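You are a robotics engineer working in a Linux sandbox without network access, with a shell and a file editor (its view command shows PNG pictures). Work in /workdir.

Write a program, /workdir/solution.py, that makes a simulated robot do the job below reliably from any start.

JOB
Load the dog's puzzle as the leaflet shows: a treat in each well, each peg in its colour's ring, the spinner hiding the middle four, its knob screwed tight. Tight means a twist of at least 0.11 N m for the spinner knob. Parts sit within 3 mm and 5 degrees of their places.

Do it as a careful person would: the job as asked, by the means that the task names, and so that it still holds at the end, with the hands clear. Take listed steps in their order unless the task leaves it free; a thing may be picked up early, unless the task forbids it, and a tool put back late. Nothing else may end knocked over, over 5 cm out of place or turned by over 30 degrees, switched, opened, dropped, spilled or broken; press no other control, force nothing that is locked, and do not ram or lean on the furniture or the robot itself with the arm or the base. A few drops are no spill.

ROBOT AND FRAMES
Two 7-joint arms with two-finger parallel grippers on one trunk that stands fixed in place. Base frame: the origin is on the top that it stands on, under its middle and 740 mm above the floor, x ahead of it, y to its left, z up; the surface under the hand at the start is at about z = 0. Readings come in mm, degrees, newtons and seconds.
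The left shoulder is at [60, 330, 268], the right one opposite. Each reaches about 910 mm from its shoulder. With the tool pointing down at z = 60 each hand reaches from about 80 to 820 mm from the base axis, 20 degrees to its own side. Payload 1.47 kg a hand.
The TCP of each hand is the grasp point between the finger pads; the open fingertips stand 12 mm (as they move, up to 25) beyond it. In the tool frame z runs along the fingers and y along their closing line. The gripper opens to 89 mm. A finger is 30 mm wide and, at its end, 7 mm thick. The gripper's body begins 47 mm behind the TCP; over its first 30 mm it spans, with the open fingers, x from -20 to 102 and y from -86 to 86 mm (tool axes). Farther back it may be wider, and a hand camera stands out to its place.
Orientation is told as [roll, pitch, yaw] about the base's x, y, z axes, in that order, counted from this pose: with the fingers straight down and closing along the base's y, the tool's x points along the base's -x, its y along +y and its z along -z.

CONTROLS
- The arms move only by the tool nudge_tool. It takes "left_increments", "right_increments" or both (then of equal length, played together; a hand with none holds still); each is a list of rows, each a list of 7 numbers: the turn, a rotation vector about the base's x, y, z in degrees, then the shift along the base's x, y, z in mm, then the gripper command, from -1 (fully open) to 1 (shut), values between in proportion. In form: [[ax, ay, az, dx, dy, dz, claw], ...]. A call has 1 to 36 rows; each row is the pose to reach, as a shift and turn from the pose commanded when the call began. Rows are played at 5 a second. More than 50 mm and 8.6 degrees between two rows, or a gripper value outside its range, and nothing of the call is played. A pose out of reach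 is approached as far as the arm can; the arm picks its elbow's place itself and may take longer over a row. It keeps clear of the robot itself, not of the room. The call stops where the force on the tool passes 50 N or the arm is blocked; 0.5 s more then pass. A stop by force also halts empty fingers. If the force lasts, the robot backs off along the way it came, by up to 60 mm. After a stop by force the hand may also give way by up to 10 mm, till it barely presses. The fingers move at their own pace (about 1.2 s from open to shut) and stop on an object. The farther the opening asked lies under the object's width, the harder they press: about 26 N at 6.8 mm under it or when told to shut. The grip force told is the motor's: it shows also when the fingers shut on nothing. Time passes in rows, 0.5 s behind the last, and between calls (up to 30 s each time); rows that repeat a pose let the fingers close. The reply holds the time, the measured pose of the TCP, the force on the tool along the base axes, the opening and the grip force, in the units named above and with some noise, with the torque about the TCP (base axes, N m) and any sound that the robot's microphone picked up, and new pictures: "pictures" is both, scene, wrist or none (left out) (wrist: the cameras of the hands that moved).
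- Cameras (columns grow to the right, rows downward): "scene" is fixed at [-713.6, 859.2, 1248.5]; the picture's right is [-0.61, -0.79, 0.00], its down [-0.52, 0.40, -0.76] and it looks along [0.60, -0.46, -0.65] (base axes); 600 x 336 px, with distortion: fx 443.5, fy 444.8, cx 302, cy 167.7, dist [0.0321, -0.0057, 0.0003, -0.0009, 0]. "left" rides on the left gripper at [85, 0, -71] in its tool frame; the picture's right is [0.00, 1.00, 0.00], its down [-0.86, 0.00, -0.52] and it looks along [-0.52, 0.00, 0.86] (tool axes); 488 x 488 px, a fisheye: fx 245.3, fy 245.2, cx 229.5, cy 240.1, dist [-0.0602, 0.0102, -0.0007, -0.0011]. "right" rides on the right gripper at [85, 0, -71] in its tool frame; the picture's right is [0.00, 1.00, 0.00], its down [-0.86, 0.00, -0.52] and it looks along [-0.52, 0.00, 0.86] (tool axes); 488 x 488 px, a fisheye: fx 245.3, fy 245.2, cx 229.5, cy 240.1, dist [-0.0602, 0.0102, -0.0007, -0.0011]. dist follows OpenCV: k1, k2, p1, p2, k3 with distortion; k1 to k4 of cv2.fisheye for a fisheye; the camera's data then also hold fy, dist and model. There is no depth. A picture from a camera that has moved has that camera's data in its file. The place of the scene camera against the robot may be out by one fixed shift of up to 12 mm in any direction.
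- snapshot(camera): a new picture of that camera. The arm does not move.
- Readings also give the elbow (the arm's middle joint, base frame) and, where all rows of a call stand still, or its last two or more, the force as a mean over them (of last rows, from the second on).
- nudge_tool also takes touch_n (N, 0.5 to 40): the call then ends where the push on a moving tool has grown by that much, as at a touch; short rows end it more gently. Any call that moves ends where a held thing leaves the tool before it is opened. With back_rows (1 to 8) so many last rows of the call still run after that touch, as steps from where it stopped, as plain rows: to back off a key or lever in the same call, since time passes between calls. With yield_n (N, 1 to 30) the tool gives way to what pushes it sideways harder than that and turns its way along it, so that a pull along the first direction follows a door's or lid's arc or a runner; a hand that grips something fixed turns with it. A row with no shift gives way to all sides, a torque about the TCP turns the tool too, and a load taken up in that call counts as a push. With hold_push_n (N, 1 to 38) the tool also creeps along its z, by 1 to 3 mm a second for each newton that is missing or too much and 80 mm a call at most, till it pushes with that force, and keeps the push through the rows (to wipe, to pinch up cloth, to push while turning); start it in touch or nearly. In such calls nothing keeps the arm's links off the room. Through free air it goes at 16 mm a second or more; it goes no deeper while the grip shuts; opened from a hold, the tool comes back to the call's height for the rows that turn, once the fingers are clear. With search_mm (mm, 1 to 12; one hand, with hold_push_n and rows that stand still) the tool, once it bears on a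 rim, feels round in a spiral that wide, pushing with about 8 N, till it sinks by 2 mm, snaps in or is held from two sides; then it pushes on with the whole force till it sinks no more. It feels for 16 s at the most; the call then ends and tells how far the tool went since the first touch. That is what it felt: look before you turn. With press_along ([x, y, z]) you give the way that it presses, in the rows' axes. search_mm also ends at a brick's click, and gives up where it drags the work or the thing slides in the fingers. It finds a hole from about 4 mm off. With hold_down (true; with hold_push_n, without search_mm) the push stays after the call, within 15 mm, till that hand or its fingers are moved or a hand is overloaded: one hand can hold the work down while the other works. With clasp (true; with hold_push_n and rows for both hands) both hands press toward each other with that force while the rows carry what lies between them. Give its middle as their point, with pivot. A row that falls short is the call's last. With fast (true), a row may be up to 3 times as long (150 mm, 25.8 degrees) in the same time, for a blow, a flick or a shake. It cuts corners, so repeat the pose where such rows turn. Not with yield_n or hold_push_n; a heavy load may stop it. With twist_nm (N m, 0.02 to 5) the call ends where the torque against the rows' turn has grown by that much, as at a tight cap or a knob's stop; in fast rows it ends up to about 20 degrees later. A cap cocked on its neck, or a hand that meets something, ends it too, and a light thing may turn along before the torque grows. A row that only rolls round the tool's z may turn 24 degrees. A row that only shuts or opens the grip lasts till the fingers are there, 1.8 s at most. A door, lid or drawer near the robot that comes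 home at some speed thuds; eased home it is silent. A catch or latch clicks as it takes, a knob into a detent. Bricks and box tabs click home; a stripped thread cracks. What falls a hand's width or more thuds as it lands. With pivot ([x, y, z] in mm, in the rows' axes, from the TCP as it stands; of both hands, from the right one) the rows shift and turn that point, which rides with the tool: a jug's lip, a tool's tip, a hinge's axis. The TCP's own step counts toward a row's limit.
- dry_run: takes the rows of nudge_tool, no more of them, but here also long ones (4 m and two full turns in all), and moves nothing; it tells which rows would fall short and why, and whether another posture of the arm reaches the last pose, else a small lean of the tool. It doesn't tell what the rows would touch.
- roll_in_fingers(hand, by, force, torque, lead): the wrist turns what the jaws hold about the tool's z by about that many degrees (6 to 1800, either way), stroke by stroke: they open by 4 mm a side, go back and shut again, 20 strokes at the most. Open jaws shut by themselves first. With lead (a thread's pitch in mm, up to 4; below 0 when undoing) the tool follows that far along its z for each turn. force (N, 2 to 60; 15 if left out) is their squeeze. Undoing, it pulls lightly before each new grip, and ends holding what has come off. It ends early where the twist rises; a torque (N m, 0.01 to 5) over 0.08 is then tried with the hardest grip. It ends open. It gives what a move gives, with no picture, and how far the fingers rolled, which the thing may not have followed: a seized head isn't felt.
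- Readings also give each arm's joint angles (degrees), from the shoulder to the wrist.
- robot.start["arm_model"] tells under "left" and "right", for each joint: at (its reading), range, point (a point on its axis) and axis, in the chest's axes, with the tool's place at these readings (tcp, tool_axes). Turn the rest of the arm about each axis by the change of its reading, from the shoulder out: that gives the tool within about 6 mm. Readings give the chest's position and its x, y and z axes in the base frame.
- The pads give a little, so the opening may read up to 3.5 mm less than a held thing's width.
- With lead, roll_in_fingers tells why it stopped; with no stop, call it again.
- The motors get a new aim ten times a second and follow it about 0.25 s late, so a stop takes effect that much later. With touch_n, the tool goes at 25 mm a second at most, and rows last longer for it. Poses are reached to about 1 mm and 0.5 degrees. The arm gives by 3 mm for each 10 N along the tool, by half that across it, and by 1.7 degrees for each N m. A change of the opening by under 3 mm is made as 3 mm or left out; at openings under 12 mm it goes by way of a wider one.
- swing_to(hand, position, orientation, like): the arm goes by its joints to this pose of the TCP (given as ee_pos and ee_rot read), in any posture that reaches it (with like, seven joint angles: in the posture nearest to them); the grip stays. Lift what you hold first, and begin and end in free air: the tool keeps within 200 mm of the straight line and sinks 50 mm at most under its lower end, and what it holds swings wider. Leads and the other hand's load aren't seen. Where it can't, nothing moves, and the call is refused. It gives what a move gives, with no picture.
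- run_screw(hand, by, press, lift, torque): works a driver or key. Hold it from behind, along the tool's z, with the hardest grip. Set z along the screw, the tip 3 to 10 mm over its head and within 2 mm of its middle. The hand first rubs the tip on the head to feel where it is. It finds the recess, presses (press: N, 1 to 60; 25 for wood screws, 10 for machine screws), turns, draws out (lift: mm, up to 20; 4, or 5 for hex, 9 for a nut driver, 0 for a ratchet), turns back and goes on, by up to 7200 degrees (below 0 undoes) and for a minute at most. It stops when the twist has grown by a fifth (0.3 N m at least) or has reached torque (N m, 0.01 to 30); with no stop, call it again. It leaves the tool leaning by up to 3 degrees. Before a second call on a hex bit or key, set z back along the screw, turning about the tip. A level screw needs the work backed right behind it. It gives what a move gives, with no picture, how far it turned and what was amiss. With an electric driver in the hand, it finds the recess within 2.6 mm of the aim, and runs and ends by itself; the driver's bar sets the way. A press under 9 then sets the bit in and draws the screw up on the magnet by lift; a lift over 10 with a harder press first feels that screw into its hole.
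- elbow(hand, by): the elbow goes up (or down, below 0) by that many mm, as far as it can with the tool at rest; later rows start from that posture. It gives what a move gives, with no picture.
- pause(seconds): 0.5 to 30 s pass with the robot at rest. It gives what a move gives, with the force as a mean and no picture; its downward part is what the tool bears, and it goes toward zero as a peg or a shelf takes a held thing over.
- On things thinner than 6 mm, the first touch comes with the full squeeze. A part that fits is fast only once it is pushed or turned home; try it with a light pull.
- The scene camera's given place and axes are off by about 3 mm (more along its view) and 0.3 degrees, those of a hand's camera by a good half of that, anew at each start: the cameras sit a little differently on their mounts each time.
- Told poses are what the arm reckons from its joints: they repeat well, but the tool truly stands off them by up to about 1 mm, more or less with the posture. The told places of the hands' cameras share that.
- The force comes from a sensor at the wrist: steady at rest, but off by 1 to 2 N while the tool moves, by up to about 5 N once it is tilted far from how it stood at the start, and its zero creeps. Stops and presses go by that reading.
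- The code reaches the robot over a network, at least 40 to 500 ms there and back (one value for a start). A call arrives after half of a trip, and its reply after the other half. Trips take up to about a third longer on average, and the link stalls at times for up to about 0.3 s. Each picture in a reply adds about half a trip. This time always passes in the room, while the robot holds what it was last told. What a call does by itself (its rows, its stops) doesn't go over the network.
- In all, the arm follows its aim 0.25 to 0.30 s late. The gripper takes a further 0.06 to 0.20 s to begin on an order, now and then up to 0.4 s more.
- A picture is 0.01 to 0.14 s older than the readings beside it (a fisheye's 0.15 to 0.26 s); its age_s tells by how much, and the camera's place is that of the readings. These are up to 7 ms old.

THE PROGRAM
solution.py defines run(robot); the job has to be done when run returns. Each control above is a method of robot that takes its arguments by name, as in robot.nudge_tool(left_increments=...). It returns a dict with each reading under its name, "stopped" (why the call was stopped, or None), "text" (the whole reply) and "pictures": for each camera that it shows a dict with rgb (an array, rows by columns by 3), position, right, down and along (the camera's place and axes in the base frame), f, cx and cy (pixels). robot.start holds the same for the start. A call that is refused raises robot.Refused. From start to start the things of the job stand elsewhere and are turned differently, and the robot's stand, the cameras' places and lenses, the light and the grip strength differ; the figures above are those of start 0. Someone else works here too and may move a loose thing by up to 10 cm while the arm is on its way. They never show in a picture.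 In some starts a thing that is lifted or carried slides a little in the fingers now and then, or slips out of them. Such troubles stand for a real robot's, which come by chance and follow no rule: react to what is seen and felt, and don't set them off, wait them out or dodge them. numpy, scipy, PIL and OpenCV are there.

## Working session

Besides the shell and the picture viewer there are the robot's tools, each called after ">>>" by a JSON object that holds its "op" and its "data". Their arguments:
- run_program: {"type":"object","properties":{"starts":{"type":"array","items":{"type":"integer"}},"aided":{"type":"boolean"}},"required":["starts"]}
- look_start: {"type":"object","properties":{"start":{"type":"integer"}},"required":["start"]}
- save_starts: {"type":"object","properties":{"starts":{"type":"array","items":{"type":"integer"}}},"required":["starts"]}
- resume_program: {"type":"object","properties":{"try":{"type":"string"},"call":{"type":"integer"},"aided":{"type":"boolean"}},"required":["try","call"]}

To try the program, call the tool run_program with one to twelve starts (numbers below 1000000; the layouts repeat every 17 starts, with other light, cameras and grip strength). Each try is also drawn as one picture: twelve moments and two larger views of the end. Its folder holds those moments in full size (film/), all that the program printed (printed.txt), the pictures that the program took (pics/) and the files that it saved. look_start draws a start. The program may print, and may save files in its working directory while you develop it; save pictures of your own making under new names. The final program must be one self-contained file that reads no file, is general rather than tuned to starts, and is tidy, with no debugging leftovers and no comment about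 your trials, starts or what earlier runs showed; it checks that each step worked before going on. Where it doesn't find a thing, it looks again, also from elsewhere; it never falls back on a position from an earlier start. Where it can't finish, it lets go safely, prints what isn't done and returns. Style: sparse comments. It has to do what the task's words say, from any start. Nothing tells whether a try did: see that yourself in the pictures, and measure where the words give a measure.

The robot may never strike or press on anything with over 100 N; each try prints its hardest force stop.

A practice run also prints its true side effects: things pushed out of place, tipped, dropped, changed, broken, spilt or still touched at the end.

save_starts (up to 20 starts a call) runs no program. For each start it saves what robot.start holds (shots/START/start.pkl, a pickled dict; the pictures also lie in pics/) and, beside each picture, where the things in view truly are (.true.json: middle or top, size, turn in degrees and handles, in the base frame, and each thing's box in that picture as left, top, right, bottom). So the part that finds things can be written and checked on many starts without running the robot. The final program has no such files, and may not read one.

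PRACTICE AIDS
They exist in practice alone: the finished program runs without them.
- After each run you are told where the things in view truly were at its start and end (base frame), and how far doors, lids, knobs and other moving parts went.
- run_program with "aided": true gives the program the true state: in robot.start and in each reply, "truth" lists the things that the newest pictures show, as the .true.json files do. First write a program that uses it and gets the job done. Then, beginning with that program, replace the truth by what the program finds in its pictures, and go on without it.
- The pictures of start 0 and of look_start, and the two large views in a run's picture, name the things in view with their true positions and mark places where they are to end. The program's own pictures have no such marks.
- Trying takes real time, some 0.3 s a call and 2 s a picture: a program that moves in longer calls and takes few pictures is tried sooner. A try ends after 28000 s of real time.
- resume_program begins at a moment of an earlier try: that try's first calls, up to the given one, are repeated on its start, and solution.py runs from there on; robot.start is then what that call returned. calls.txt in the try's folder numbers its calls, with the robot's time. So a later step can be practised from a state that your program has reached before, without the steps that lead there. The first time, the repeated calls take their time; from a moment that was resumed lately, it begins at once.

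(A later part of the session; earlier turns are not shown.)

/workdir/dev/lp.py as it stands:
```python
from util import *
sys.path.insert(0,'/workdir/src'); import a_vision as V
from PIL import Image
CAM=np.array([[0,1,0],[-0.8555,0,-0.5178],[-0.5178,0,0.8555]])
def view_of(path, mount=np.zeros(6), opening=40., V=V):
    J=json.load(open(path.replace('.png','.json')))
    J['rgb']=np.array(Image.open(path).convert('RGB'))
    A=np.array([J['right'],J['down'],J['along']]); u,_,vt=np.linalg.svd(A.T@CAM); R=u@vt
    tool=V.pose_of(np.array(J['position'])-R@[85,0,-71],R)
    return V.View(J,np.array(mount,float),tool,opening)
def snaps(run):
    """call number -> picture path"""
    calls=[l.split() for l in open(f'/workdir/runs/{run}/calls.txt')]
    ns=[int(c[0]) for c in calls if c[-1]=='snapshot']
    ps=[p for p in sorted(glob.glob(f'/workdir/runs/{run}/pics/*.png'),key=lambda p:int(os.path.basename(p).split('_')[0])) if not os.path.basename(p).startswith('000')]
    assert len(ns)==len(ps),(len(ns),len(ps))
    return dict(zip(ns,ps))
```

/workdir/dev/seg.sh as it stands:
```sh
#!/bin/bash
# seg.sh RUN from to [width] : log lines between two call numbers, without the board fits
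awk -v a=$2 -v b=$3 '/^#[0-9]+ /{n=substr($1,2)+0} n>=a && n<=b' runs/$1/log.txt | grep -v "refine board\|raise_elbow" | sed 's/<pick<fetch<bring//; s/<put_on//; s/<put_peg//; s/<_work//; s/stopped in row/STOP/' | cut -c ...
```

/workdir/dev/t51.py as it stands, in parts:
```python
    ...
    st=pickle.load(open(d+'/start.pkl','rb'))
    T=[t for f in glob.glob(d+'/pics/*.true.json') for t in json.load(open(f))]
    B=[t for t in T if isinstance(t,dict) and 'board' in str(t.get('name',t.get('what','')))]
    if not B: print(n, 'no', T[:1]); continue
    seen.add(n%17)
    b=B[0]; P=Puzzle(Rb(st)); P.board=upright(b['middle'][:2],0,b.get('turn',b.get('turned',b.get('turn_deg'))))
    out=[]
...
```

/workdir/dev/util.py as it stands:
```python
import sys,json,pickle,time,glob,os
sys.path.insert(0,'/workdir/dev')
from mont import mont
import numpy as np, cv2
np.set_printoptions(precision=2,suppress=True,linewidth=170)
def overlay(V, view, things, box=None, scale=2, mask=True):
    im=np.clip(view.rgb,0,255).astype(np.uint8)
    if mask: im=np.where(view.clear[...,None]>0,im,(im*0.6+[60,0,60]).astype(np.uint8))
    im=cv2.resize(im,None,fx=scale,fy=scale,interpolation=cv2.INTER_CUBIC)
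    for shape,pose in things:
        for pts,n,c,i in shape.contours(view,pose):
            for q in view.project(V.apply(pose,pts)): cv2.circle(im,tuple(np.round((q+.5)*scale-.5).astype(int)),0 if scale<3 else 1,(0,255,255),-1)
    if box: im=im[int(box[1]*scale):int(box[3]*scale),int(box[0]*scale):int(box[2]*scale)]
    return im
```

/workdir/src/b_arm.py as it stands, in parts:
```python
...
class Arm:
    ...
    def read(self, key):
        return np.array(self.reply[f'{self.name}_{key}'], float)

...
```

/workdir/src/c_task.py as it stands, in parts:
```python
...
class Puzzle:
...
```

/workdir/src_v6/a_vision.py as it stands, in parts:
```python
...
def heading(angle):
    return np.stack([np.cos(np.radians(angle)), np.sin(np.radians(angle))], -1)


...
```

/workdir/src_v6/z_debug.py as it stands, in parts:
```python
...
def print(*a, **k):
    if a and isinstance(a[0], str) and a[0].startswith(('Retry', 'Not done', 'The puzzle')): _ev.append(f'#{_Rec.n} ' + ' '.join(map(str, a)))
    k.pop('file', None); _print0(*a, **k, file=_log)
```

```bash
cd /workdir && python3 - <<'E'
s=open('dev/t51.py').read()
s=s.replace("for t in json.load(open(f))]","for t in json.load(open(f))['things']]").replace("b['middle'][:2],0,b.get('turn',b.get('turned',b.get('turn_deg')))","b['centre'][:2],0,b['yaw']").replace("if not B: print(n, 'no', T[:1]); continue","if not B: continue")
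open('dev/t51.py','w').write(s)
E
python3 dev/t51.py 2>&1 | cut -c1-200 | head -30
```

```text
0 l40 s0 c0 | l60 s1 c0 | l300 s3 c0 | l40 s0 c0 | l40 s0 c0 | l40 s0 c0 | l80 s1 c2 | l40 s0 c0
1 l40 s0 c0 | l40 s0 c0 | l280 s3 c0 | l280 s3 c0 | l60 s0 c0 | l40 s0 c0 | l40 s0 c0 | l40 s0 c0
10 l320 s0 c0 | l80 s3 c0 | l280 s1 c0 | l320 s0 c0 | l300 s0 c0 | l320 s0 c0 | l280 s1 c0 | l320 s0 c0
15 l80 s1 c0 | l80 s1 c0 | l280 s3 c0 | l80 s1 c0 | l100 s1 c0 | l60 s0 c0 | l280 s3 c0 | l260 s2 c0
16 l80 s1 c1 | l280 s3 c0 | l40 s0 c0 | l40 s0 c0 | l40 s0 c0 | l40 s0 c0 | l40 s0 c0 | l40 s0 c0
2 l40 s0 c0 | l280 s2 c0 | l40 s0 c0 | l40 s0 c0 | l40 s0 c0 | l40 s0 c2 | l40 s0 c0 | l60 s0 c0
3 l40 s0 c0 | l280 s3 c0 | l40 s0 c0 | l40 s0 c0 | l40 s0 c0 | l300 s3 c0 | l40 s0 c0 | l80 s1 c0
4 l280 s2 c0 | l40 s0 c0 | l40 s0 c0 | l80 s0 c0 | l40 s0 c0 | l100 s1 c0 | l100 s1 c0 | l80 s0 c0
5 l40 s0 c0 | l80 s1 c0 | l280 s3 c0 | l40 s0 c0 | l80 s1 c0 | l60 s0 c0 | l40 s0 c0 | l100 s1 c0
6 l80 s1 c1 | l280 s3 c0 | l40 s0 c0 | l40 s0 c0 | l40 s0 c0 | l40 s0 c0 | l40 s0 c0 | l40 s0 c0
7 l100 s1 c0 | l100 s1 c0 | r80 s2 c0 | l260 s4 c0 | l120 s1 c2 | l60 s0 c0 | l100 s1 c5 | l120 s13 c0
11 l100 s1 c0 | l100 s1 c0 | l100 s1 c1 | r80 s2 c0 | l140 s17 c0 | l80 s0 c0 | l60 s0 c0 | l120 s1 c6
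8 l280 s3 c0 | l40 s0 c0 | l40 s0 c0 | l280 s3 c0 | l40 s0 c0 | l100 s1 c0 | l100 s1 c0 | l80 s1 c1
9 l40 s0 c0 | l40 s0 c0 | l80 s1 c1 | l280 s3 c0 | l60 s0 c0 | l60 s0 c0 | l40 s0 c0 | l40 s0 c0
12 l40 s0 c0 | l40 s0 c0 | l280 s3 c0 | l280 s3 c0 | l40 s0 c0 | l40 s0 c0 | l40 s0 c0 | l40 s0 c0
13 l40 s0 c0 | l40 s0 c0 | l280 s3 c0 | l280 s3 c0 | l60 s0 c0 | l40 s0 c0 | l40 s0 c0 | l40 s0 c0
14 l80 s2 c0 | l80 s2 c0 | l300 s0 c0 | l300 s0 c0 | l300 s0 c0 | l300 s0 c0 | l300 s0 c0 | l300 s0 c0
```

```bash
cd /workdir && cat src/a_vision.py src/b_arm.py src/c_task.py > solution.py && cat >> solution.py <<'E'

_ct0 = Puzzle.centre_treat
def _ct(self, centre, offset):
    print(f'   CENTRE from {offset.round(2)} {np.linalg.norm(offset):.2f}')
    _ct0(self, centre, offset)
Puzzle.centre_treat = _ct
_lw0 = Puzzle.lower
_rng = np.random.default_rng(1)
def _lw(self, spot, z, force):
    if self.load == 'treat':
        spot = np.array(spot) + 2.6 * heading(_rng.uniform(0, 360))
    _lw0(self, spot, z, force)
Puzzle.lower = _lw
E
cat src/z_debug.py >> solution.py
```

```text
(no output)
```

>>> {"op": "run_program", "data": {"starts": [7,11,44,49]}}

```text
start 7: the program ran to its end; ended at 669 s after 359 calls; force stops 0; side effects: none; picture: runs/029_start7/film.png
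truly, at the start (base frame, mm): dog puzzle board middle [364.0, -245.0, 39.0], turned -20.0 degrees; dog treat middle [248.0, 157.0, 12.0], turned -119.0 degrees; dog treat middle [218.0, 111.0, 12.0], turned -119.0 degrees; dog treat middle [193.0, 59.0, 12.0], turned -119.0 degrees; dog treat middle [160.0, 9.0, 12.0], turned -119.0 degrees; dog treat middle [298.0, 127.0, 12.0], turned -119.0 degrees; dog treat middle [268.0, 81.0, 12.0], turned -119.0 degrees; dog treat middle [243.0, 31.0, 12.0], turned -119.0 degrees; dog treat middle [212.0, -18.0, 12.0], turned -119.0 degrees; puzzle peg middle [480.0, -439.0, 26.0], turned -158.0 degrees; puzzle peg middle [131.0, -565.0, 26.0], turned -4.0 degrees; puzzle peg middle [329.0, -462.0, 26.0], turned -98.0 degrees; puzzle peg middle [241.0, -522.0, 26.0], turned -138.0 degrees; clover spinner middle [515.0, 71.0, 14.0], turned -133.0 degrees; spinner knob middle [231.0, -591.0, 10.0], turned -150.0 degrees; treat tin middle [230.0, 69.0, 5.0], turned -119.0 degrees
truly, at the end (base frame, mm): dog puzzle board middle [364.0, -245.0, 39.0], turned -20.0 degrees; dog treat middle [275.0, -157.0, 16.0], turned 127.0 degrees; dog treat middle [241.0, -258.0, 16.0], turned 80.0 degrees; dog treat middle [487.0, -234.0, 16.0], turned -165.0 degrees; dog treat middle [407.0, -226.0, 16.0], turned 23.0 degrees; dog treat middle [453.0, -332.0, 16.0], turned -8.0 degrees; dog treat middle [344.0, -204.0, 16.0], turned -124.0 degrees; dog treat middle [384.0, -287.0, 16.0], turned 39.0 degrees; dog treat middle [321.0, -263.0, 16.0], turned 106.0 degrees; puzzle peg middle [276.0, -158.0, 52.0], turned -55.0 degrees; puzzle peg middle [488.0, -235.0, 52.0], turned -37.0 degrees; puzzle peg middle [241.0, -257.0,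 52.0], turned 70.0 degrees; puzzle peg middle [453.0, -333.0, 52.0], turned -152.0 degrees; clover spinner middle [363.0, -245.0, 50.0], turned -109.0 degrees; spinner knob middle [364.0, -245.0, 75.0], turned 13.0 degrees; fruit hopper middle [260.0, 675.0, 23.0], turned -90.0 degrees
#359 The puzzle is loaded.

start 11: the program ran to its end; ended at 889 s after 438 calls; force stops 0; side effects: none; picture: runs/029_start11/film.png
truly, at the start (base frame, mm): dog puzzle board middle [345.0, -256.0, 39.0], turned -91.0 degrees; dog treat middle [134.0, 121.0, 12.0], turned -62.0 degrees; dog treat middle [157.0, 71.0, 12.0], turned -62.0 degrees; dog treat middle [188.0, 22.0, 12.0], turned -62.0 degrees; dog treat middle [213.0, -32.0, 12.0], turned -62.0 degrees; dog treat middle [186.0, 147.0, 12.0], turned -62.0 degrees; dog treat middle [209.0, 97.0, 12.0], turned -62.0 degrees; dog treat middle [238.0, 50.0, 12.0], turned -62.0 degrees; dog treat middle [263.0, -2.0, 12.0], turned -62.0 degrees; puzzle peg middle [426.0, -542.0, 26.0], turned -6.0 degrees; puzzle peg middle [310.0, -481.0, 26.0], turned -131.0 degrees; puzzle peg middle [164.0, -261.0, 26.0], turned -141.0 degrees; puzzle peg middle [514.0, -233.0, 26.0], turned 37.0 degrees; clover spinner middle [540.0, 54.0, 14.0], turned -179.0 degrees; spinner knob middle [539.0, -369.0, 10.0], turned 145.0 degrees; leaflet middle [684.0, -265.0, 133.0], turned -90.0 degrees
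truly, at the end (base frame, mm): dog puzzle board middle [345.0, -256.0, 39.0], turned -91.0 degrees; dog treat middle [294.0, -142.0, 16.0], turned -109.0 degrees; dog treat middle [396.0, -368.0, 16.0], turned 26.0 degrees; dog treat middle [311.0, -289.0, 16.0], turned 137.0 degrees; dog treat middle [379.0, -225.0, 16.0], turned -160.0 degrees; dog treat middle [396.0, -145.0, 16.0], turned -59.0 degrees; dog treat middle [292.0, -368.0, 16.0], turned -144.0 degrees; dog treat middle [311.0, -222.0, 16.0], turned -100.0 degrees; dog treat middle [377.0, -288.0, 16.0], turned -50.0 degrees; puzzle peg middle [398.0, -144.0, 52.0], turned -147.0 degrees; puzzle peg middle [395.0, -370.0, 52.0], turned 36.0 degrees; puzzle peg middle [295.0, -143.0, 52.0], turned 129.0 degrees; puzzle peg middle [289.0, -367.0, 55.0], turned -67.0 degrees; clover spinner middle [345.0, -256.0, 50.0], turned 179.0 degrees; spinner knob middle [345.0, -256.0, 75.0], turned 177.0 degrees; fruit hopper middle [260.0, 675.0, 23.0], turned -90.0 degrees
#344 it does not go in
#438 The puzzle is loaded.

start 44: the program ran to its end; ended at 826 s after 414 calls; force stops 0; side effects: none; picture: runs/029_start44/film.png
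truly, at the start (base frame, mm): dog puzzle board middle [340.0, 35.0, 39.0], turned -90.0 degrees; dog treat middle [288.0, 420.0, 12.0], turned -88.0 degrees; dog treat middle [286.0, 364.0, 12.0], turned -88.0 degrees; dog treat middle [292.0, 307.0, 12.0], turned -88.0 degrees; dog treat middle [290.0, 247.0, 12.0], turned -88.0 degrees; dog treat middle [346.0, 420.0, 12.0], turned -88.0 degrees; dog treat middle [345.0, 365.0, 12.0], turned -88.0 degrees; dog treat middle [349.0, 309.0, 12.0], turned -88.0 degrees; dog treat middle [349.0, 251.0, 12.0], turned -88.0 degrees; puzzle peg middle [152.0, 0.0, 26.0], turned -46.0 degrees; puzzle peg middle [328.0, -184.0, 26.0], turned -9.0 degrees; puzzle peg middle [507.0, 55.0, 26.0], turned -38.0 degrees; clover spinner middle [510.0, 316.0, 14.0], turned -85.0 degrees; spinner knob middle [511.0, -97.0, 10.0], turned 38.0 degrees; leaflet middle [674.0, -78.0, 133.0], turned -89.0 degrees; treat tin middle [318.0, 335.0, 5.0], turned -88.0 degrees
truly, at the end (base frame, mm): dog puzzle board middle [340.0, 35.0, 39.0], turned -90.0 degrees; puzzle peg middle [392.0, 149.0, 52.0], turned 0.0 degrees; puzzle peg middle [393.0, -77.0, 52.0], turned 138.0 degrees; puzzle peg middle [288.0, 149.0, 52.0], turned -104.0 degrees; puzzle peg middle [289.0, -77.0, 52.0], turned 132.0 degrees; clover spinner middle [340.0, 36.0, 50.0], turned -90.0 degrees; spinner knob middle [340.0, 35.0, 75.0], turned -149.0 degrees; treat tin middle [318.0, 335.0, 5.0], turned -88.0 degrees; can of pet food middle [705.0, -505.0, 55.0], turned -115.0 degrees
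#414 The puzzle is loaded.

start 49: the program ran to its end; ended at 752 s after 408 calls; force stops 0; side effects: none; picture: runs/029_start49/film.png
truly, at the start (base frame, mm): dog puzzle board middle [386.0, 58.0, 39.0], turned -14.0 degrees; dog treat middle [267.0, 443.0, 12.0], turned -110.0 degrees; dog treat middle [245.0, 392.0, 12.0], turned -110.0 degrees; dog treat middle [229.0, 336.0, 12.0], turned -110.0 degrees; dog treat middle [206.0, 282.0, 12.0], turned -110.0 degrees; dog treat middle [321.0, 422.0, 12.0], turned -110.0 degrees; dog treat middle [300.0, 371.0, 12.0], turned -110.0 degrees; dog treat middle [284.0, 318.0, 12.0], turned -110.0 degrees; dog treat middle [262.0, 264.0, 12.0], turned -110.0 degrees; puzzle peg middle [531.0, -308.0, 26.0], turned 81.0 degrees; puzzle peg middle [360.0, -177.0, 26.0], turned -35.0 degrees; puzzle peg middle [444.0, -189.0, 26.0], turned 44.0 degrees; puzzle peg middle [227.0, -234.0, 26.0], turned -60.0 degrees; clover spinner middle [461.0, 280.0, 14.0], turned 17.0 degrees; spinner knob middle [492.0, -119.0, 10.0], turned 62.0 degrees; treat tin middle [264.0, 353.0, 5.0], turned -110.0 degrees
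truly, at the end (base frame, mm): dog puzzle board middle [386.0, 58.0, 39.0], turned -14.0 degrees; dog treat middle [287.0, 136.0, 16.0], turned -162.0 degrees; puzzle peg middle [288.0, 136.0, 52.0], turned -97.0 degrees; puzzle peg middle [509.0, 82.0, 52.0], turned 176.0 degrees; puzzle peg middle [264.0, 34.0, 52.0], turned -137.0 degrees; puzzle peg middle [485.0, -19.0, 52.0], turned -146.0 degrees; clover spinner middle [387.0, 59.0, 50.0], turned -13.0 degrees; spinner knob middle [386.0, 58.0, 75.0], turned -138.0 degrees; treat tin middle [264.0, 353.0, 5.0], turned -110.0 degrees; can of pet food middle [705.0, -505.0, 55.0], turned -115.0 degrees
#408 The puzzle is loaded.
```

```bash
cd /workdir && dev/seg.sh 029_start11 308 385 185
```

```text
#310 t661.1 r travel<approach<hover_over<pick<fetch  p[514.0, -233.7, 144.7] r[0.0, 0.1, -28.1] F[0.7, -0.1, 0.1] T-0.02 w54.7/0.0 J3=7.0 
#312 t663.0 r move  p[513.4, -233.0, 90.5] r[-0.2, 0.3, -28.1] F[0.1, 0.1, 0.4] T-0.01 w54.7/0.0 J3=6.9 
#313 t664.1 r move {'touch_n': 6} p[512.7, -233.1, 87.3] r[-0.2, 0.3, -28.1] F[0.2, 0.3, 0.2] T-0.01 w54.7/0.0 J3=6.9 
   fit pick blue [ 513.13 -233.91    0.  ] yaw -0.0 lean 0.0 d[ 0.32 -0.45  0.  ] m0.89
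#315 t667.4 r pick<fetch<bring {'touch_n': 5} p[513.3, -233.9, 51.5] r[-0.2, 0.3, -28.1] F[-0.4, -0.4, -0.3] T-0.01 w44.8/0.0 J3=6.7 
#316 t669.2 r grip  p[513.2, -233.9, 51.8] r[-0.2, 0.3, -28.1] F[0.0, 0.0, 0.0] T-0.01 w29.6/21.6 J3=6.7 
   fit see_held blue [ 512.81 -234.43   -0.  ] yaw -0.0 lean 0.0 d[-0.04 -0.61  0.  ] m0.89
#318 t671.5 r move<rise  p[512.9, -234.2, 144.9] r[-0.1, 0.2, -28.1] F[0.6, 0.0, -0.9] T-0.02 w29.6/21.8 J3=7.7 
#320 t676.2 r travel<approach<bring  p[289.9, -369.5, 144.4] r[-0.1, 0.3, -109.4] F[0.1, -0.3, -0.3] T-0.01 w29.6/21.8 J3=2.3 
   fit see_held blue [ 289.53 -369.27   94.31] yaw -81.3 lean 0.1 d[0.   0.14 1.71] m0.64
   fit see_held blue [ 289.53 -369.27   94.29] yaw -81.3 lean 0.1 d[0.   0.14 5.69] m0.64
   fit see_held blue [ 289.66 -369.32   90.04] yaw -81.3 lean 0.1 d[0.   0.27 5.44] m0.22
   fit see_held blue [ 289.33 -369.91   93.06] yaw -81.3 lean 0.1 d[ 0.67  0.03 -1.25] m0.68
#322 t678.5 r align<bring  p[290.8, -369.1, 92.2] r[-0.1, 0.3, -109.3] F[-0.1, -0.3, -0.3] T-0.01 w29.6/21.6 J3=3.5 
   fit see_held blue [ 290.31 -368.83   43.22] yaw -81.2 lean 0.1 d[ 0.   -0.13  1.12] m0.60
   fit see_held blue [ 290.3  -368.82   43.17] yaw -81.2 lean 0.1 d[ 0.   -0.14  5.07] m0.60
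   fit see_held blue [ 290.32 -368.83   39.16] yaw -81.2 lean 0.1 d[ 0.   -0.12  5.05] m0.13
   fit see_held blue [ 290.01 -369.69   41.33] yaw -81.2 lean 0.1 d[ 0.91  0.   -1.89] m0.60
#324 t680.9 r lower<_lw<insert {'touch_n': 4} p[290.7, -368.9, 86.0] r[-0.2, 0.3, -109.3] F[-0.1, 0.5, -0.5] T-0.02 w29.6/21.9 J3=3.4 STOP 5 (right hand): the force on the tool changed 
   fit see_held blue [ 289.77 -367.86   36.  ] yaw -81.2 lean 0.0 d[-0.58 -0.59 -0.  ] m0.47
#326 t682.5 r move<insert  p[291.0, -368.8, 90.0] r[0.3, 0.1, -109.3] F[0.5, 0.1, -0.1] T-0.02 w29.6/21.9 J3=3.6 
#327 t683.8 r align<insert  p[291.6, -369.6, 90.0] r[0.3, 0.1, -109.3] F[0.4, -0.1, -0.3] T-0.02 w29.6/21.8 J3=3.6 
   fit see_held blue [ 291.37 -369.     41.53] yaw -81.2 lean 0.5 d[0.   0.37 1.54] m0.57
   fit see_held blue [ 291.37 -368.99   41.53] yaw -81.2 lean 0.5 d[0.   0.37 5.54] m0.57
   fit see_held blue [ 291.44 -369.02   35.36] yaw -81.2 lean 0.5 d[0.   0.44 3.37] m0.36
   fit see_held blue [ 290.93 -370.14   39.01] yaw -81.2 lean 0.5 d[ 1.23 -0.04 -2.53] m0.69
#329 t686.1 r lower<_lw<insert {'touch_n': 4} p[290.6, -370.5, 87.3] r[0.3, 0.1, -109.3] F[0.4, 0.3, 0.1] T-0.01 w29.6/22.3 J3=3.4 STOP 4 (right hand): the force on the tool changed by 
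#330 t692.1 r insert {'hold_push_n': 8, 'search_mm': 3, 'press_along': [0, 0, -1]} p[291.4, -367.3, 81.7] r[1.1, 0.3, -107.9] F[0.2, 0.4, 0.5] T-0.01 w29.1/21.6 J3=3.1 STOP 3 (right han
#331 t693.2 r move<insert  p[291.1, -367.4, 88.6] r[0.0, 0.3, -107.9] F[0.4, 0.4, -0.3] T-0.02 w29.1/22.0 J3=3.0 
#332 t694.6 r align<insert  p[290.6, -369.4, 88.3] r[0.0, 0.2, -107.9] F[0.4, 0.6, -0.3] T-0.02 w29.1/21.8 J3=2.7 
   fit see_held blue [ 290.56 -368.78   39.37] yaw -79.8 lean 0.2 d[-0.    0.44 -0.47] m0.44
   fit see_held blue [ 290.27 -368.68   33.91] yaw -79.8 lean 0.2 d[-0.    0.13 -1.93] m0.38
   fit see_held blue [ 290.23 -368.67   33.45] yaw -79.8 lean 0.2 d[-0.    0.09  1.61] m0.36
   fit see_held blue [ 291.76 -365.1    42.17] yaw -79.8 lean 0.2 d[-3.87  0.01  2.8 ] m0.62
#334 t697.1 r lower<_lw<insert {'touch_n': 4} p[291.6, -369.6, 83.1] r[0.3, 0.4, -107.9] F[3.2, 0.5, -0.1] T0.01 w29.1/21.8 J3=2.5 STOP 6 (right hand): the force on the tool changed by 
#335 t698.2 r move<insert  p[290.4, -369.8, 88.4] r[-0.4, 0.5, -107.9] F[0.3, 0.3, -0.6] T-0.02 w29.1/21.8 J3=2.1 
#336 t699.5 r align<insert  p[289.6, -369.0, 88.4] r[-0.4, 0.5, -107.9] F[0.4, 0.2, -0.5] T-0.01 w29.1/21.4 J3=2.2 
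   fit see_held blue [ 289.71 -368.16   39.3 ] yaw -79.8 lean 0.3 d[-0.    0.42 -0.18] m0.42
   fit see_held blue [ 290.07 -368.27   34.44] yaw -79.8 lean 0.3 d[-0.    0.8  -1.03] m0.42
   fit see_held blue [ 290.09 -368.28   34.29] yaw -79.8 lean 0.3 d[0.   0.82 2.81] m0.45
   fit see_held blue [ 291.26 -365.35   41.64] yaw -79.8 lean 0.3 d[-3.15  0.21  7.35] m0.68
#338 t701.4 r align<insert  p[288.2, -372.6, 86.9] r[0.1, 0.3, -107.9] F[1.4, 0.2, 1.1] T-0.02 w29.1/21.8 J3=2.0 
   fit see_held blue [ 290.07 -369.19   40.  ] yaw -79.8 lean 0.3 d[-0.   -0.14 -0.13] m0.34
   fit see_held blue [ 290.42 -369.3    32.47] yaw -79.8 lean 0.3 d[-0.    0.24 -3.66] m0.28
   fit see_held blue [ 290.54 -369.34   32.32] yaw -79.8 lean 0.3 d[-0.    0.37  0.19] m0.34
   fit see_held blue [ 291.03 -367.12   37.69] yaw -79.8 lean 0.3 d[-2.27 -0.21  5.38] m0.44
#340 t703.7 r lower<_lw<insert {'touch_n': 4} p[289.3, -372.8, 86.0] r[0.3, 0.3, -107.8] F[2.9, -0.8, 1.0] T0.01 w28.8/21.7 J3=2.0 STOP 4 (right hand): the force on the tool changed by 
#341 t721.3 r insert {'hold_push_n': 8, 'search_mm': 3, 'press_along': [0, 0, -1]} p[294.2, -366.6, 78.3] r[-1.0, -0.1, -104.9] F[-2.8, 5.1, 10.5] T-0.03 w28.8/22.0 J3=1.6  the right to
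#342 t722.4 r move<insert  p[294.2, -367.4, 83.3] r[-0.3, 0.1, -105.4] F[0.3, 0.5, 0.0] T-0.02 w28.8/21.9 J3=1.3 
#343 t723.7 r align<insert  p[288.5, -372.1, 86.5] r[0.4, 0.4, -105.3] F[0.4, 0.0, -0.4] T-0.02 w28.8/21.3 J3=0.4 
   fit see_held blue [ 290.7  -368.66   41.19] yaw -77.2 lean 0.6 d[-0.    0.11  1.45] m0.30
   fit see_held blue [ 290.5  -368.6    34.27] yaw -77.2 lean 0.6 d[-0.   -0.1  -1.47] m0.29
   fit see_held blue [ 290.43 -368.58   34.04] yaw -77.2 lean 0.6 d[-0.   -0.18  2.3 ] m0.25
   fit see_held blue [ 291.54 -365.03   43.79] yaw -77.2 lean 0.6 d[-3.72 -0.15  2.6 ] m0.43
Retrying: it does not go in
#345 t725.8 r move<rise<recover  p[288.1, -372.8, 145.4] r[0.1, 0.1, -105.3] F[0.3, -0.1, -0.3] T-0.01 w28.8/22.3 J3=0.1 
#347 t728.8 r travel<approach<bring  p[287.0, -371.4, 144.8] r[0.0, 0.4, -139.3] F[0.4, 0.2, -0.6] T-0.02 w28.8/21.8 J3=7.1 
   fit see_held blue [ 290.55 -369.55   99.17] yaw -111.2 lean 0.2 d[0.   0.13 1.14] m0.21
   fit see_held blue [ 290.47 -369.45   94.03] yaw -111.2 lean 0.2 d[0. 0. 0.] m0.00
   fit see_held blue [ 290.47 -369.45   90.03] yaw -111.2 lean 0.2 d[0. 0. 0.] m0.00
   fit see_held blue [ 292.98 -367.62  101.52] yaw -111.2 lean 0.2 d[-3.1   0.11  2.35] m0.31
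#349 t731.1 r align<bring  p[287.0, -370.9, 89.0] r[0.1, 0.4, -139.2] F[0.6, 0.0, -0.4] T-0.01 w28.8/21.6 J3=7.8 
   fit see_held blue [ 290.66 -369.17   43.89] yaw -111.1 lean 0.3 d[0.   0.22 1.66] m0.30
   fit see_held blue [ 290.36 -368.82   33.32] yaw -111.1 lean 0.3 d[-0.   -0.25 -4.92] m0.33
   fit see_held blue [ 290.37 -368.83   33.1 ] yaw -111.1 lean 0.3 d[-0.   -0.22 -1.14] m0.33
   fit see_held blue [ 291.39 -367.97   36.43] yaw -111.1 lean 0.3 d[-1.33  0.03  3.11] m0.34
#351 t733.6 r lower<_lw<insert {'touch_n': 4} p[287.5, -371.1, 83.6] r[0.1, 0.5, -139.3] F[1.0, 0.1, 0.5] T-0.03 w28.8/22.2 J3=7.8 STOP 5 (right hand): the force on the tool changed by 
   fit see_held blue [ 291.06 -368.26   36.  ] yaw -111.2 lean 0.4 d[-0.57 -0.69  0.  ] m0.49
#353 t735.2 r move<insert  p[286.1, -371.2, 87.5] r[0.1, 0.4, -139.2] F[0.1, 0.1, -0.5] T-0.02 w28.8/22.4 J3=7.6 
#354 t736.5 r align<insert  p[286.2, -371.1, 87.4] r[0.2, -0.1, -139.7] F[0.1, 0.1, -0.5] T-0.02 w28.8/21.7 J3=8.3 
   fit see_held blue [ 289.45 -368.67   41.92] yaw -111.6 lean 0.6 d[-0.   -0.    2.16] m0.25
   fit see_held blue [ 289.59 -368.84   33.55] yaw -111.6 lean 0.6 d[-0.    0.22 -2.2 ] m0.24
   fit see_held blue [ 289.61 -368.86   33.31] yaw -111.6 lean 0.6 d[0.   0.24 1.55] m0.24
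   fit see_held blue [ 293.07 -366.03   45.19] yaw -111.6 lean 0.6 d[-4.46  0.35  3.27] m0.36
#356 t738.9 r lower<_lw<insert {'touch_n': 4} p[287.0, -372.4, 84.0] r[0.1, -0.1, -139.8] F[-0.2, 1.2, 0.7] T-0.02 w28.8/21.5 J3=8.1 STOP 4 (right hand): the force on the tool changed b
#357 t756.4 r insert {'hold_push_n': 8, 'search_mm': 3, 'press_along': [0, 0, -1]} p[287.3, -370.7, 81.4] r[0.1, 0.5, -138.5] F[2.4, -2.0, 6.2] T-0.01 w28.8/21.9 J3=6.5  the right tool 
#358 t757.5 r move<insert  p[283.7, -370.1, 83.4] r[-0.4, 0.1, -139.6] F[0.3, 0.1, -0.6] T-0.01 w28.8/21.6 J3=6.8 
#359 t758.8 r align<insert  p[287.6, -371.9, 87.7] r[0.1, 0.1, -139.6] F[0.5, 0.5, -0.2] T-0.02 w28.8/22.1 J3=6.8 
   fit see_held blue [ 290.77 -369.11   34.53] yaw -111.5 lean 0.4 d[-0.   -0.24 -5.54] m0.53
   fit see_held blue [ 290.76 -369.1    34.5 ] yaw -111.5 lean 0.4 d[-0.   -0.25 -1.57] m0.48
   fit see_held blue [ 290.75 -369.09   34.4 ] yaw -111.5 lean 0.4 d[-0.   -0.27  2.33] m0.53
   fit see_held blue [ 291.51 -368.25   36.  ] yaw -111.5 lean 0.4 d[-1.13 -0.18  1.47] m0.52
#361 t760.6 r align<insert  p[287.1, -372.0, 93.0] r[0.1, 0.1, -139.6] F[0.9, 0.1, -0.6] T-0.02 w28.8/21.5 J3=6.7 
   fit see_held blue [ 290.34 -369.3    39.81] yaw -111.5 lean 0.4 d[-0.    0.12 -0.01] m0.26
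   fit see_held blue [ 290.14 -369.07   38.58] yaw -111.5 lean 0.4 d[-0.   -0.19  2.75] m0.16
   fit see_held blue [ 290.15 -369.08   32.19] yaw -111.5 lean 0.4 d[-0.   -0.17  0.37] m0.33
   fit see_held blue [ 289.1  -369.89   28.74] yaw -111.5 lean 0.4 d[ 1.33 -0.06 -3.46] m0.33
#363 t763.5 r lower<_lw<insert {'touch_n': 4} p[287.4, -371.9, 82.1] r[0.1, 0.7, -139.6] F[0.3, 0.5, 0.9] T-0.01 w28.8/21.8 J3=6.3 STOP 7 (right hand): the force on the tool changed by 
#364 t764.8 r move<insert  p[286.6, -371.8, 92.8] r[0.1, 0.6, -139.6] F[0.5, 0.6, -0.4] T-0.03 w28.8/21.6 J3=6.0 
#365 t766.1 r align<insert  p[286.7, -371.7, 92.6] r[0.1, 0.1, -139.6] F[0.5, 0.3, -0.4] T-0.02 w28.8/21.8 J3=6.5 
   fit see_held blue [ 289.85 -368.9    39.57] yaw -111.5 lean 0.4 d[-0.   -0.02  0.15] m0.31
   fit see_held blue [ 289.72 -368.75   32.85] yaw -111.5 lean 0.4 d[-0.   -0.22 -2.58] m0.28
   fit see_held blue [ 289.84 -368.88   32.48] yaw -111.5 lean 0.4 d[-0.   -0.04  1.06] m0.31
   fit see_held blue [ 292.65 -366.78   41.88] yaw -111.5 lean 0.4 d[-3.5   0.21  9.39] m0.45
#367 t769.0 r lower<_lw<insert {'touch_n': 4} p[287.2, -372.1, 82.2] r[0.1, 0.1, -139.6] F[0.1, 0.7, 0.7] T-0.02 w28.8/22.1 J3=6.5 STOP 7 (right hand): the force on the tool changed by 
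#368 t780.5 r insert {'hold_push_n': 8, 'search_mm': 3, 'press_along': [0, 0, -1]} p[285.3, -364.7, 80.5] r[-0.7, 0.2, -140.1] F[-0.4, 0.1, 8.3] T-0.01 w28.8/21.8 J3=6.4  the right tool
#369 t782.4 r grip<let_go  p[284.1, -364.8, 77.0] r[0.0, 0.2, -140.0] F[0.5, 0.1, 0.6] T-0.02 w42.4/0.2 J3=6.8 
#370 t783.9 r move<rise<let_go  p[283.3, -364.3, 145.7] r[0.1, 0.3, -140.1] F[0.6, 0.4, -0.1] T-0.02 w42.4/0.1 J3=5.4 
   fit measure blue [ 289.85 -369.16   25.98] yaw -91.0 lean 0.1 d[ 0.01 -0.14 -0.02] m0.35
#373 t788.2 r travel<approach<hover_over<pick<fetch  p[165.7, -258.2, 145.0] r[0.0, -22.9, -131.9] F[0.7, 0.2, 0.3] T-0.04 w54.4/0.0 J3=28.6 
#375 t790.1 r move  p[165.0, -259.6, 91.0] r[0.1, -23.1, -131.9] F[0.2, 0.3, 0.0] T-0.01 w54.4/0.1 J3=33.1 
#376 t791.2 r move {'touch_n': 6} p[165.1, -259.5, 91.1] r[0.1, -22.8, -131.9] F[0.2, 0.4, 0.2] T-0.01 w54.4/0.1 J3=33.0 
   fit pick green [ 163.43 -262.41    0.  ] yaw 0.0 lean 0.0 d[ 0.43  0.17 -0.  ] m0.86
#378 t794.5 r pick<fetch<bring {'touch_n': 5} p[166.4, -259.6, 51.0] r[0.1, -22.9, -131.9] F[0.6, 0.1, 0.4] T-0.04 w44.5/0.0 J3=37.1 
#379 t796.5 r grip  p[166.3, -259.5, 51.1] r[0.1, -22.9, -131.5] F[0.4, 0.0, 0.5] T-0.02 w29.1/22.0 J3=37.1 
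   fit see_held green [ 163.21 -262.66    0.  ] yaw 0.0 lean 0.0 d[ 0.33 -0.24 -0.  ] m0.91
#381 t798.8 r move<rise  p[165.7, -259.4, 144.8] r[0.1, -22.9, -131.5] F[0.2, 0.1, -0.7] T-0.02 w29.1/21.7 J3=27.3 
#383 t804.3 r travel<approach<bring  p[296.5, -146.1, 144.9] r[-0.1, -22.8, 138.8] F[0.1, 0.1, 0.2] T-0.02 w29.1/22.3 J3=35.4 
   fit see_held green [ 292.57 -144.02   92.98] yaw -89.8 lean 0.2 d[-0.    1.42 -0.82] m0.89
   fit see_held green [ 292.56 -144.03   92.97] yaw -89.8 lean 0.2 d[-0.    1.43  3.18] m0.90
   fit see_held green [ 292.81 -143.75   85.68] yaw -89.8 lean 0.2 d[ 0.    1.06 -0.11] m0.21
   fit see_held green [ 292.89 -144.64   93.33] yaw -89.8 lean 0.2 d[-0.65  0.24  0.36] m0.94
#385 t806.6 r align<bring  p[296.9, -145.1, 94.2] r[-0.1, -22.8, 138.8] F[0.3, 0.3, 0.2] T0.01 w29.1/21.7 J3=38.6 
   fit see_held green [ 292.76 -143.26   41.99] yaw -89.8 lean 0.2 d[-0.    0.3  -0.29] m0.74
   fit see_held green [ 292.76 -143.27   41.85] yaw -89.8 lean 0.2 d[-0.    0.31  3.57] m0.74
   fit see_held green [ 292.8  -143.22   35.46] yaw -89.8 lean 0.2 d[0.   0.25 1.18] m0.25
   fit see_held green [ 293.69 -144.18   43.15] yaw -89.8 lean 0.2 d[-1.31  0.07  1.3 ] m0.88
```

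```bash
cd /workdir && for s in 7 11 44 49; do echo == $s; grep "CENTRE\|flat_treat\|centre_treat {'touch" runs/029_start$s/log.txt | sed 's/.*flat_treat.* d\[\(.*\)\] m.*/   seen \1/; s/.*centre_treat.* p\[[^]]*, \([0-9.]*\)\] .*/z \1/' | tr -s ' ' | tr '\n' ';' ; echo; done
```

```text
== 7
 seen -2.26 1.75 -0. ; CENTRE from [-2.26 1.75] 2.86; seen -0.38 -0.11 -0. ; seen -0.79 1.54 -0. ; seen 1.66 0.07 -0. ; seen 2.43 -1.29 -0. ; CENTRE from [ 2.43 -1.29] 2.75; seen 0.18 -0.28 -0. ; seen -0.22 3.65 -0. ; CENTRE from [-0.22 3.65] 3.66; seen -0.08 0.04 -0. ; seen -1.19 1.65 -0. ; CENTRE from [-1.19 1.65] 2.03; seen -0.38 0.08 -0. ; seen 0.31 -1.92 -0. ; seen -0.53 1.1 -0. ;
== 11
 seen 2.18 2.85 -0. ; CENTRE from [2.18 2.85] 3.59; seen 0.53 0.64 -0. ; seen -0.73 -2.39 -0. ; CENTRE from [-0.73 -2.39] 2.50; seen 0.11 -0.95 -0. ; seen 1.84 -3.94 -0. ; CENTRE from [ 1.84 -3.94] 4.34; seen 0.8 -1.28 -0. ; seen 0.79 -1.95 0. ; CENTRE from [ 0.79 -1.95] 2.10; seen 0.17 0.83 -0. ; seen 1.33 1.48 -0. ; seen 1.73 1.13 -0. ; CENTRE from [1.73 1.13] 2.07; seen 0.97 -0.7 -0. ; seen -1.44 -0.95 -0. ; seen 2.38 2.05 -0. ; CENTRE from [2.38 2.05] 3.15; seen 0.4 0.54 -0. ;
== 44
 seen -0.19 -1.92 -0. ; seen 2.45 3.1 -0. ; CENTRE from [2.45 3.1 ] 3.95; seen 0.52 0.51 -0. ; seen -1.71 1.37 -0. ; CENTRE from [-1.71 1.37] 2.19; seen 0.2 0.3 -0. ; seen 1.27 2.4 0. ; CENTRE from [1.27 2.4 ] 2.71; seen 0.88 0.58 0. ; seen -3.17 -0.91 -0. ; CENTRE from [-3.17 -0.91] 3.30; seen -0.46 -0.55 -0. ; seen -2.53 -0.75 0. ; CENTRE from [-2.53 -0.75] 2.64; seen -0.25 -0.26 0. ; seen 2.6 2.27 0. ; CENTRE from [2.6 2.27] 3.45; seen 0.67 0.47 0. ; seen -1.08 -2.3 -0. ; CENTRE from [-1.08 -2.3 ] 2.54; seen -0.15 -0.86 0. ;
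== 49
 seen -2.55 -0.12 -0. ; CENTRE from [-2.55 -0.12] 2.55; seen -0.38 0.01 -0. ; seen 2.97 -1.15 -0. ; CENTRE from [ 2.97 -1.15] 3.18; seen -0.68 0.08 0. ; seen 2.67 1.51 -0. ; CENTRE from [2.67 1.51] 3.07; seen 1.22 0.04 -0. ; seen 3.05 -1.73 -0. ; CENTRE from [ 3.05 -1.73] 3.50; seen 1.24 0.12 0. ; seen 1.52 2.43 -0. ; CENTRE from [1.52 2.43] 2.87; seen 0.44 1.62 -0. ; seen 0.42 1.28 -0. ; seen 0.82 -2.72 -0. ; CENTRE from [ 0.82 -2.72] 2.84; seen -0.3 0.05 -0. ; seen -1.42 1.4 -0. ;
```

```bash
cd /workdir && cat dev/show.py; ls runs/029_start11/pics | sed -n '1,3p'; python3 dev/show.py 029_start11 317 321 323 325 333 344 366 371
```

```text
"""usage: show.py run call call ... -> /tmp/m.png"""
from lp import *
S=snaps(sys.argv[1]); ns=[min(S,key=lambda k:abs(k-int(a))) for a in sys.argv[2:]]
ims=[]
for n in ns:
    im=np.array(Image.open(S[n]).convert('RGB')); cv2.putText(im,f'#{n}',(4,18),0,.6,(255,255,0),2); ims.append(im)
mont(ims,min(len(ims),3 if len(ims)<7 else 4),'/tmp/m.png',1 if len(ims)>2 else 1.6)
000_left.json
000_left.png
000_right.json
```

View /tmp/m.png

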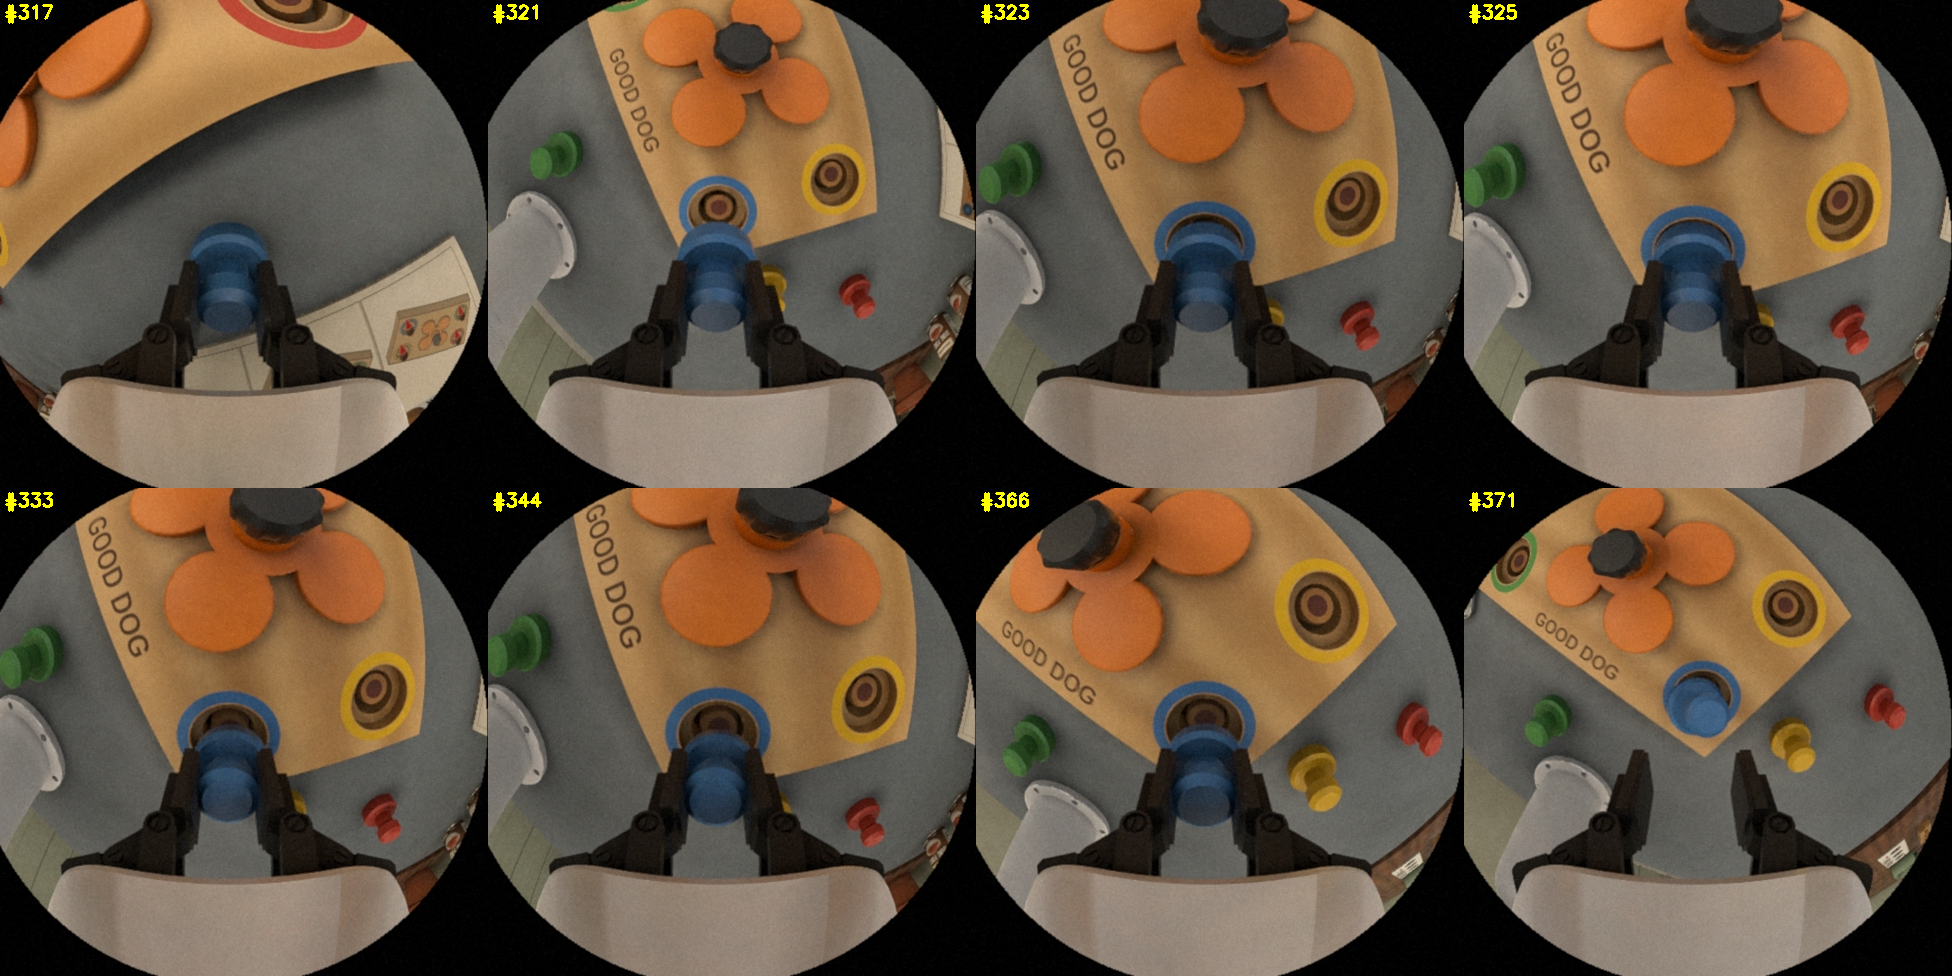

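```bash
cd /workdir && cat dev/lp.py; python3 - <<'E'
import re,glob,collections
cnt=collections.Counter(); ms=collections.defaultdict(list)
for f in sorted(glob.glob('runs/02[4-9]_*/log.txt')):
    L=open(f).read().split('\n'); kind=None; lows=[]
    for l in L:
        m=re.match(r'\s+fit see_held (\w+)',l)
        if m: kind=m.group(1)
        if 'lower' in l and 'insert' in l:
            lows.append(re.search(r'p\[[^\]]*, ([\d.]+)\]',l).group(1))
        m=re.match(r'\s+fit measure (\w+) .* m([\d.]+)',l)
        if m and m.group(1) in('blue','red','green','yellow'):
            k=m.group(1); ms[k].append(float(m.group(2))); cnt[k,len(lows)>1]+=1
            if len(lows)>1: print(f,k,lows,m.group(2))
            lows=[]
        elif m and lows:
            cnt[m.group(1),len(lows)>1]+=1
            if len(lows)>1: print(f,m.group(1),lows)
            lows=[]
print(sorted(cnt.items()))
for k,v in ms.items(): print(k, sorted(v)[:12])
E
```

```text
from util import *
sys.path.insert(0,'/workdir/src'); import a_vision as V
from PIL import Image
CAM=np.array([[0,1,0],[-0.8555,0,-0.5178],[-0.5178,0,0.8555]])
def view_of(path, mount=np.zeros(6), opening=40., V=V):
    J=json.load(open(path.replace('.png','.json')))
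    J['rgb']=np.array(Image.open(path).convert('RGB'))
    A=np.array([J['right'],J['down'],J['along']]); u,_,vt=np.linalg.svd(A.T@CAM); R=u@vt
    tool=V.pose_of(np.array(J['position'])-R@[85,0,-71],R)
    return V.View(J,np.array(mount,float),tool,opening)
def snaps(run):
    """call number -> picture path"""
    calls=[l.split() for l in open(f'/workdir/runs/{run}/calls.txt')]
    ns=[int(c[0]) for c in calls if c[-1]=='snapshot']
    ps=[p for p in sorted(glob.glob(f'/workdir/runs/{run}/pics/*.png'),key=lambda p:int(os.path.basename(p).split('_')[0])) if not os.path.basename(p).startswith('000')]
    assert len(ns)==len(ps),(len(ns),len(ps))
    return dict(zip(ns,ps))
runs/026_start34/log.txt knob ['103.8', '104.7']
runs/028_start43/log.txt blue ['86.4', '78.1'] 0.60
runs/028_start45/log.txt green ['85.0', '77.0'] 0.57
runs/028_start52/log.txt green ['92.1', '93.0'] 0.61
runs/029_start11/log.txt blue ['86.0', '87.3', '83.1', '86.0', '83.6', '84.0', '82.1', '82.2'] 0.35
runs/029_start49/log.txt yellow ['86.6', '77.8'] 0.52
[(('blue', False), 26), (('blue', True), 2), (('green', False), 26), (('green', True), 2), (('knob', False), 31), (('knob', True), 1), (('red', False), 28), (('spinner', False), 32), (('yellow', False), 27), (('yellow', True), 1)]
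blue [0.35, 0.46, 0.49, 0.49, 0.49, 0.5, 0.51, 0.51, 0.51, 0.51, 0.51, 0.52]
green [0.48, 0.49, 0.49, 0.5, 0.5, 0.5, 0.5, 0.51, 0.51, 0.51, 0.53, 0.53]
yellow [0.35, 0.36, 0.38, 0.38, 0.38, 0.43, 0.43, 0.44, 0.44, 0.45, 0.46, 0.46]
red [0.44, 0.44, 0.45, 0.46, 0.46, 0.47, 0.48, 0.49, 0.49, 0.49, 0.49, 0.49]
```

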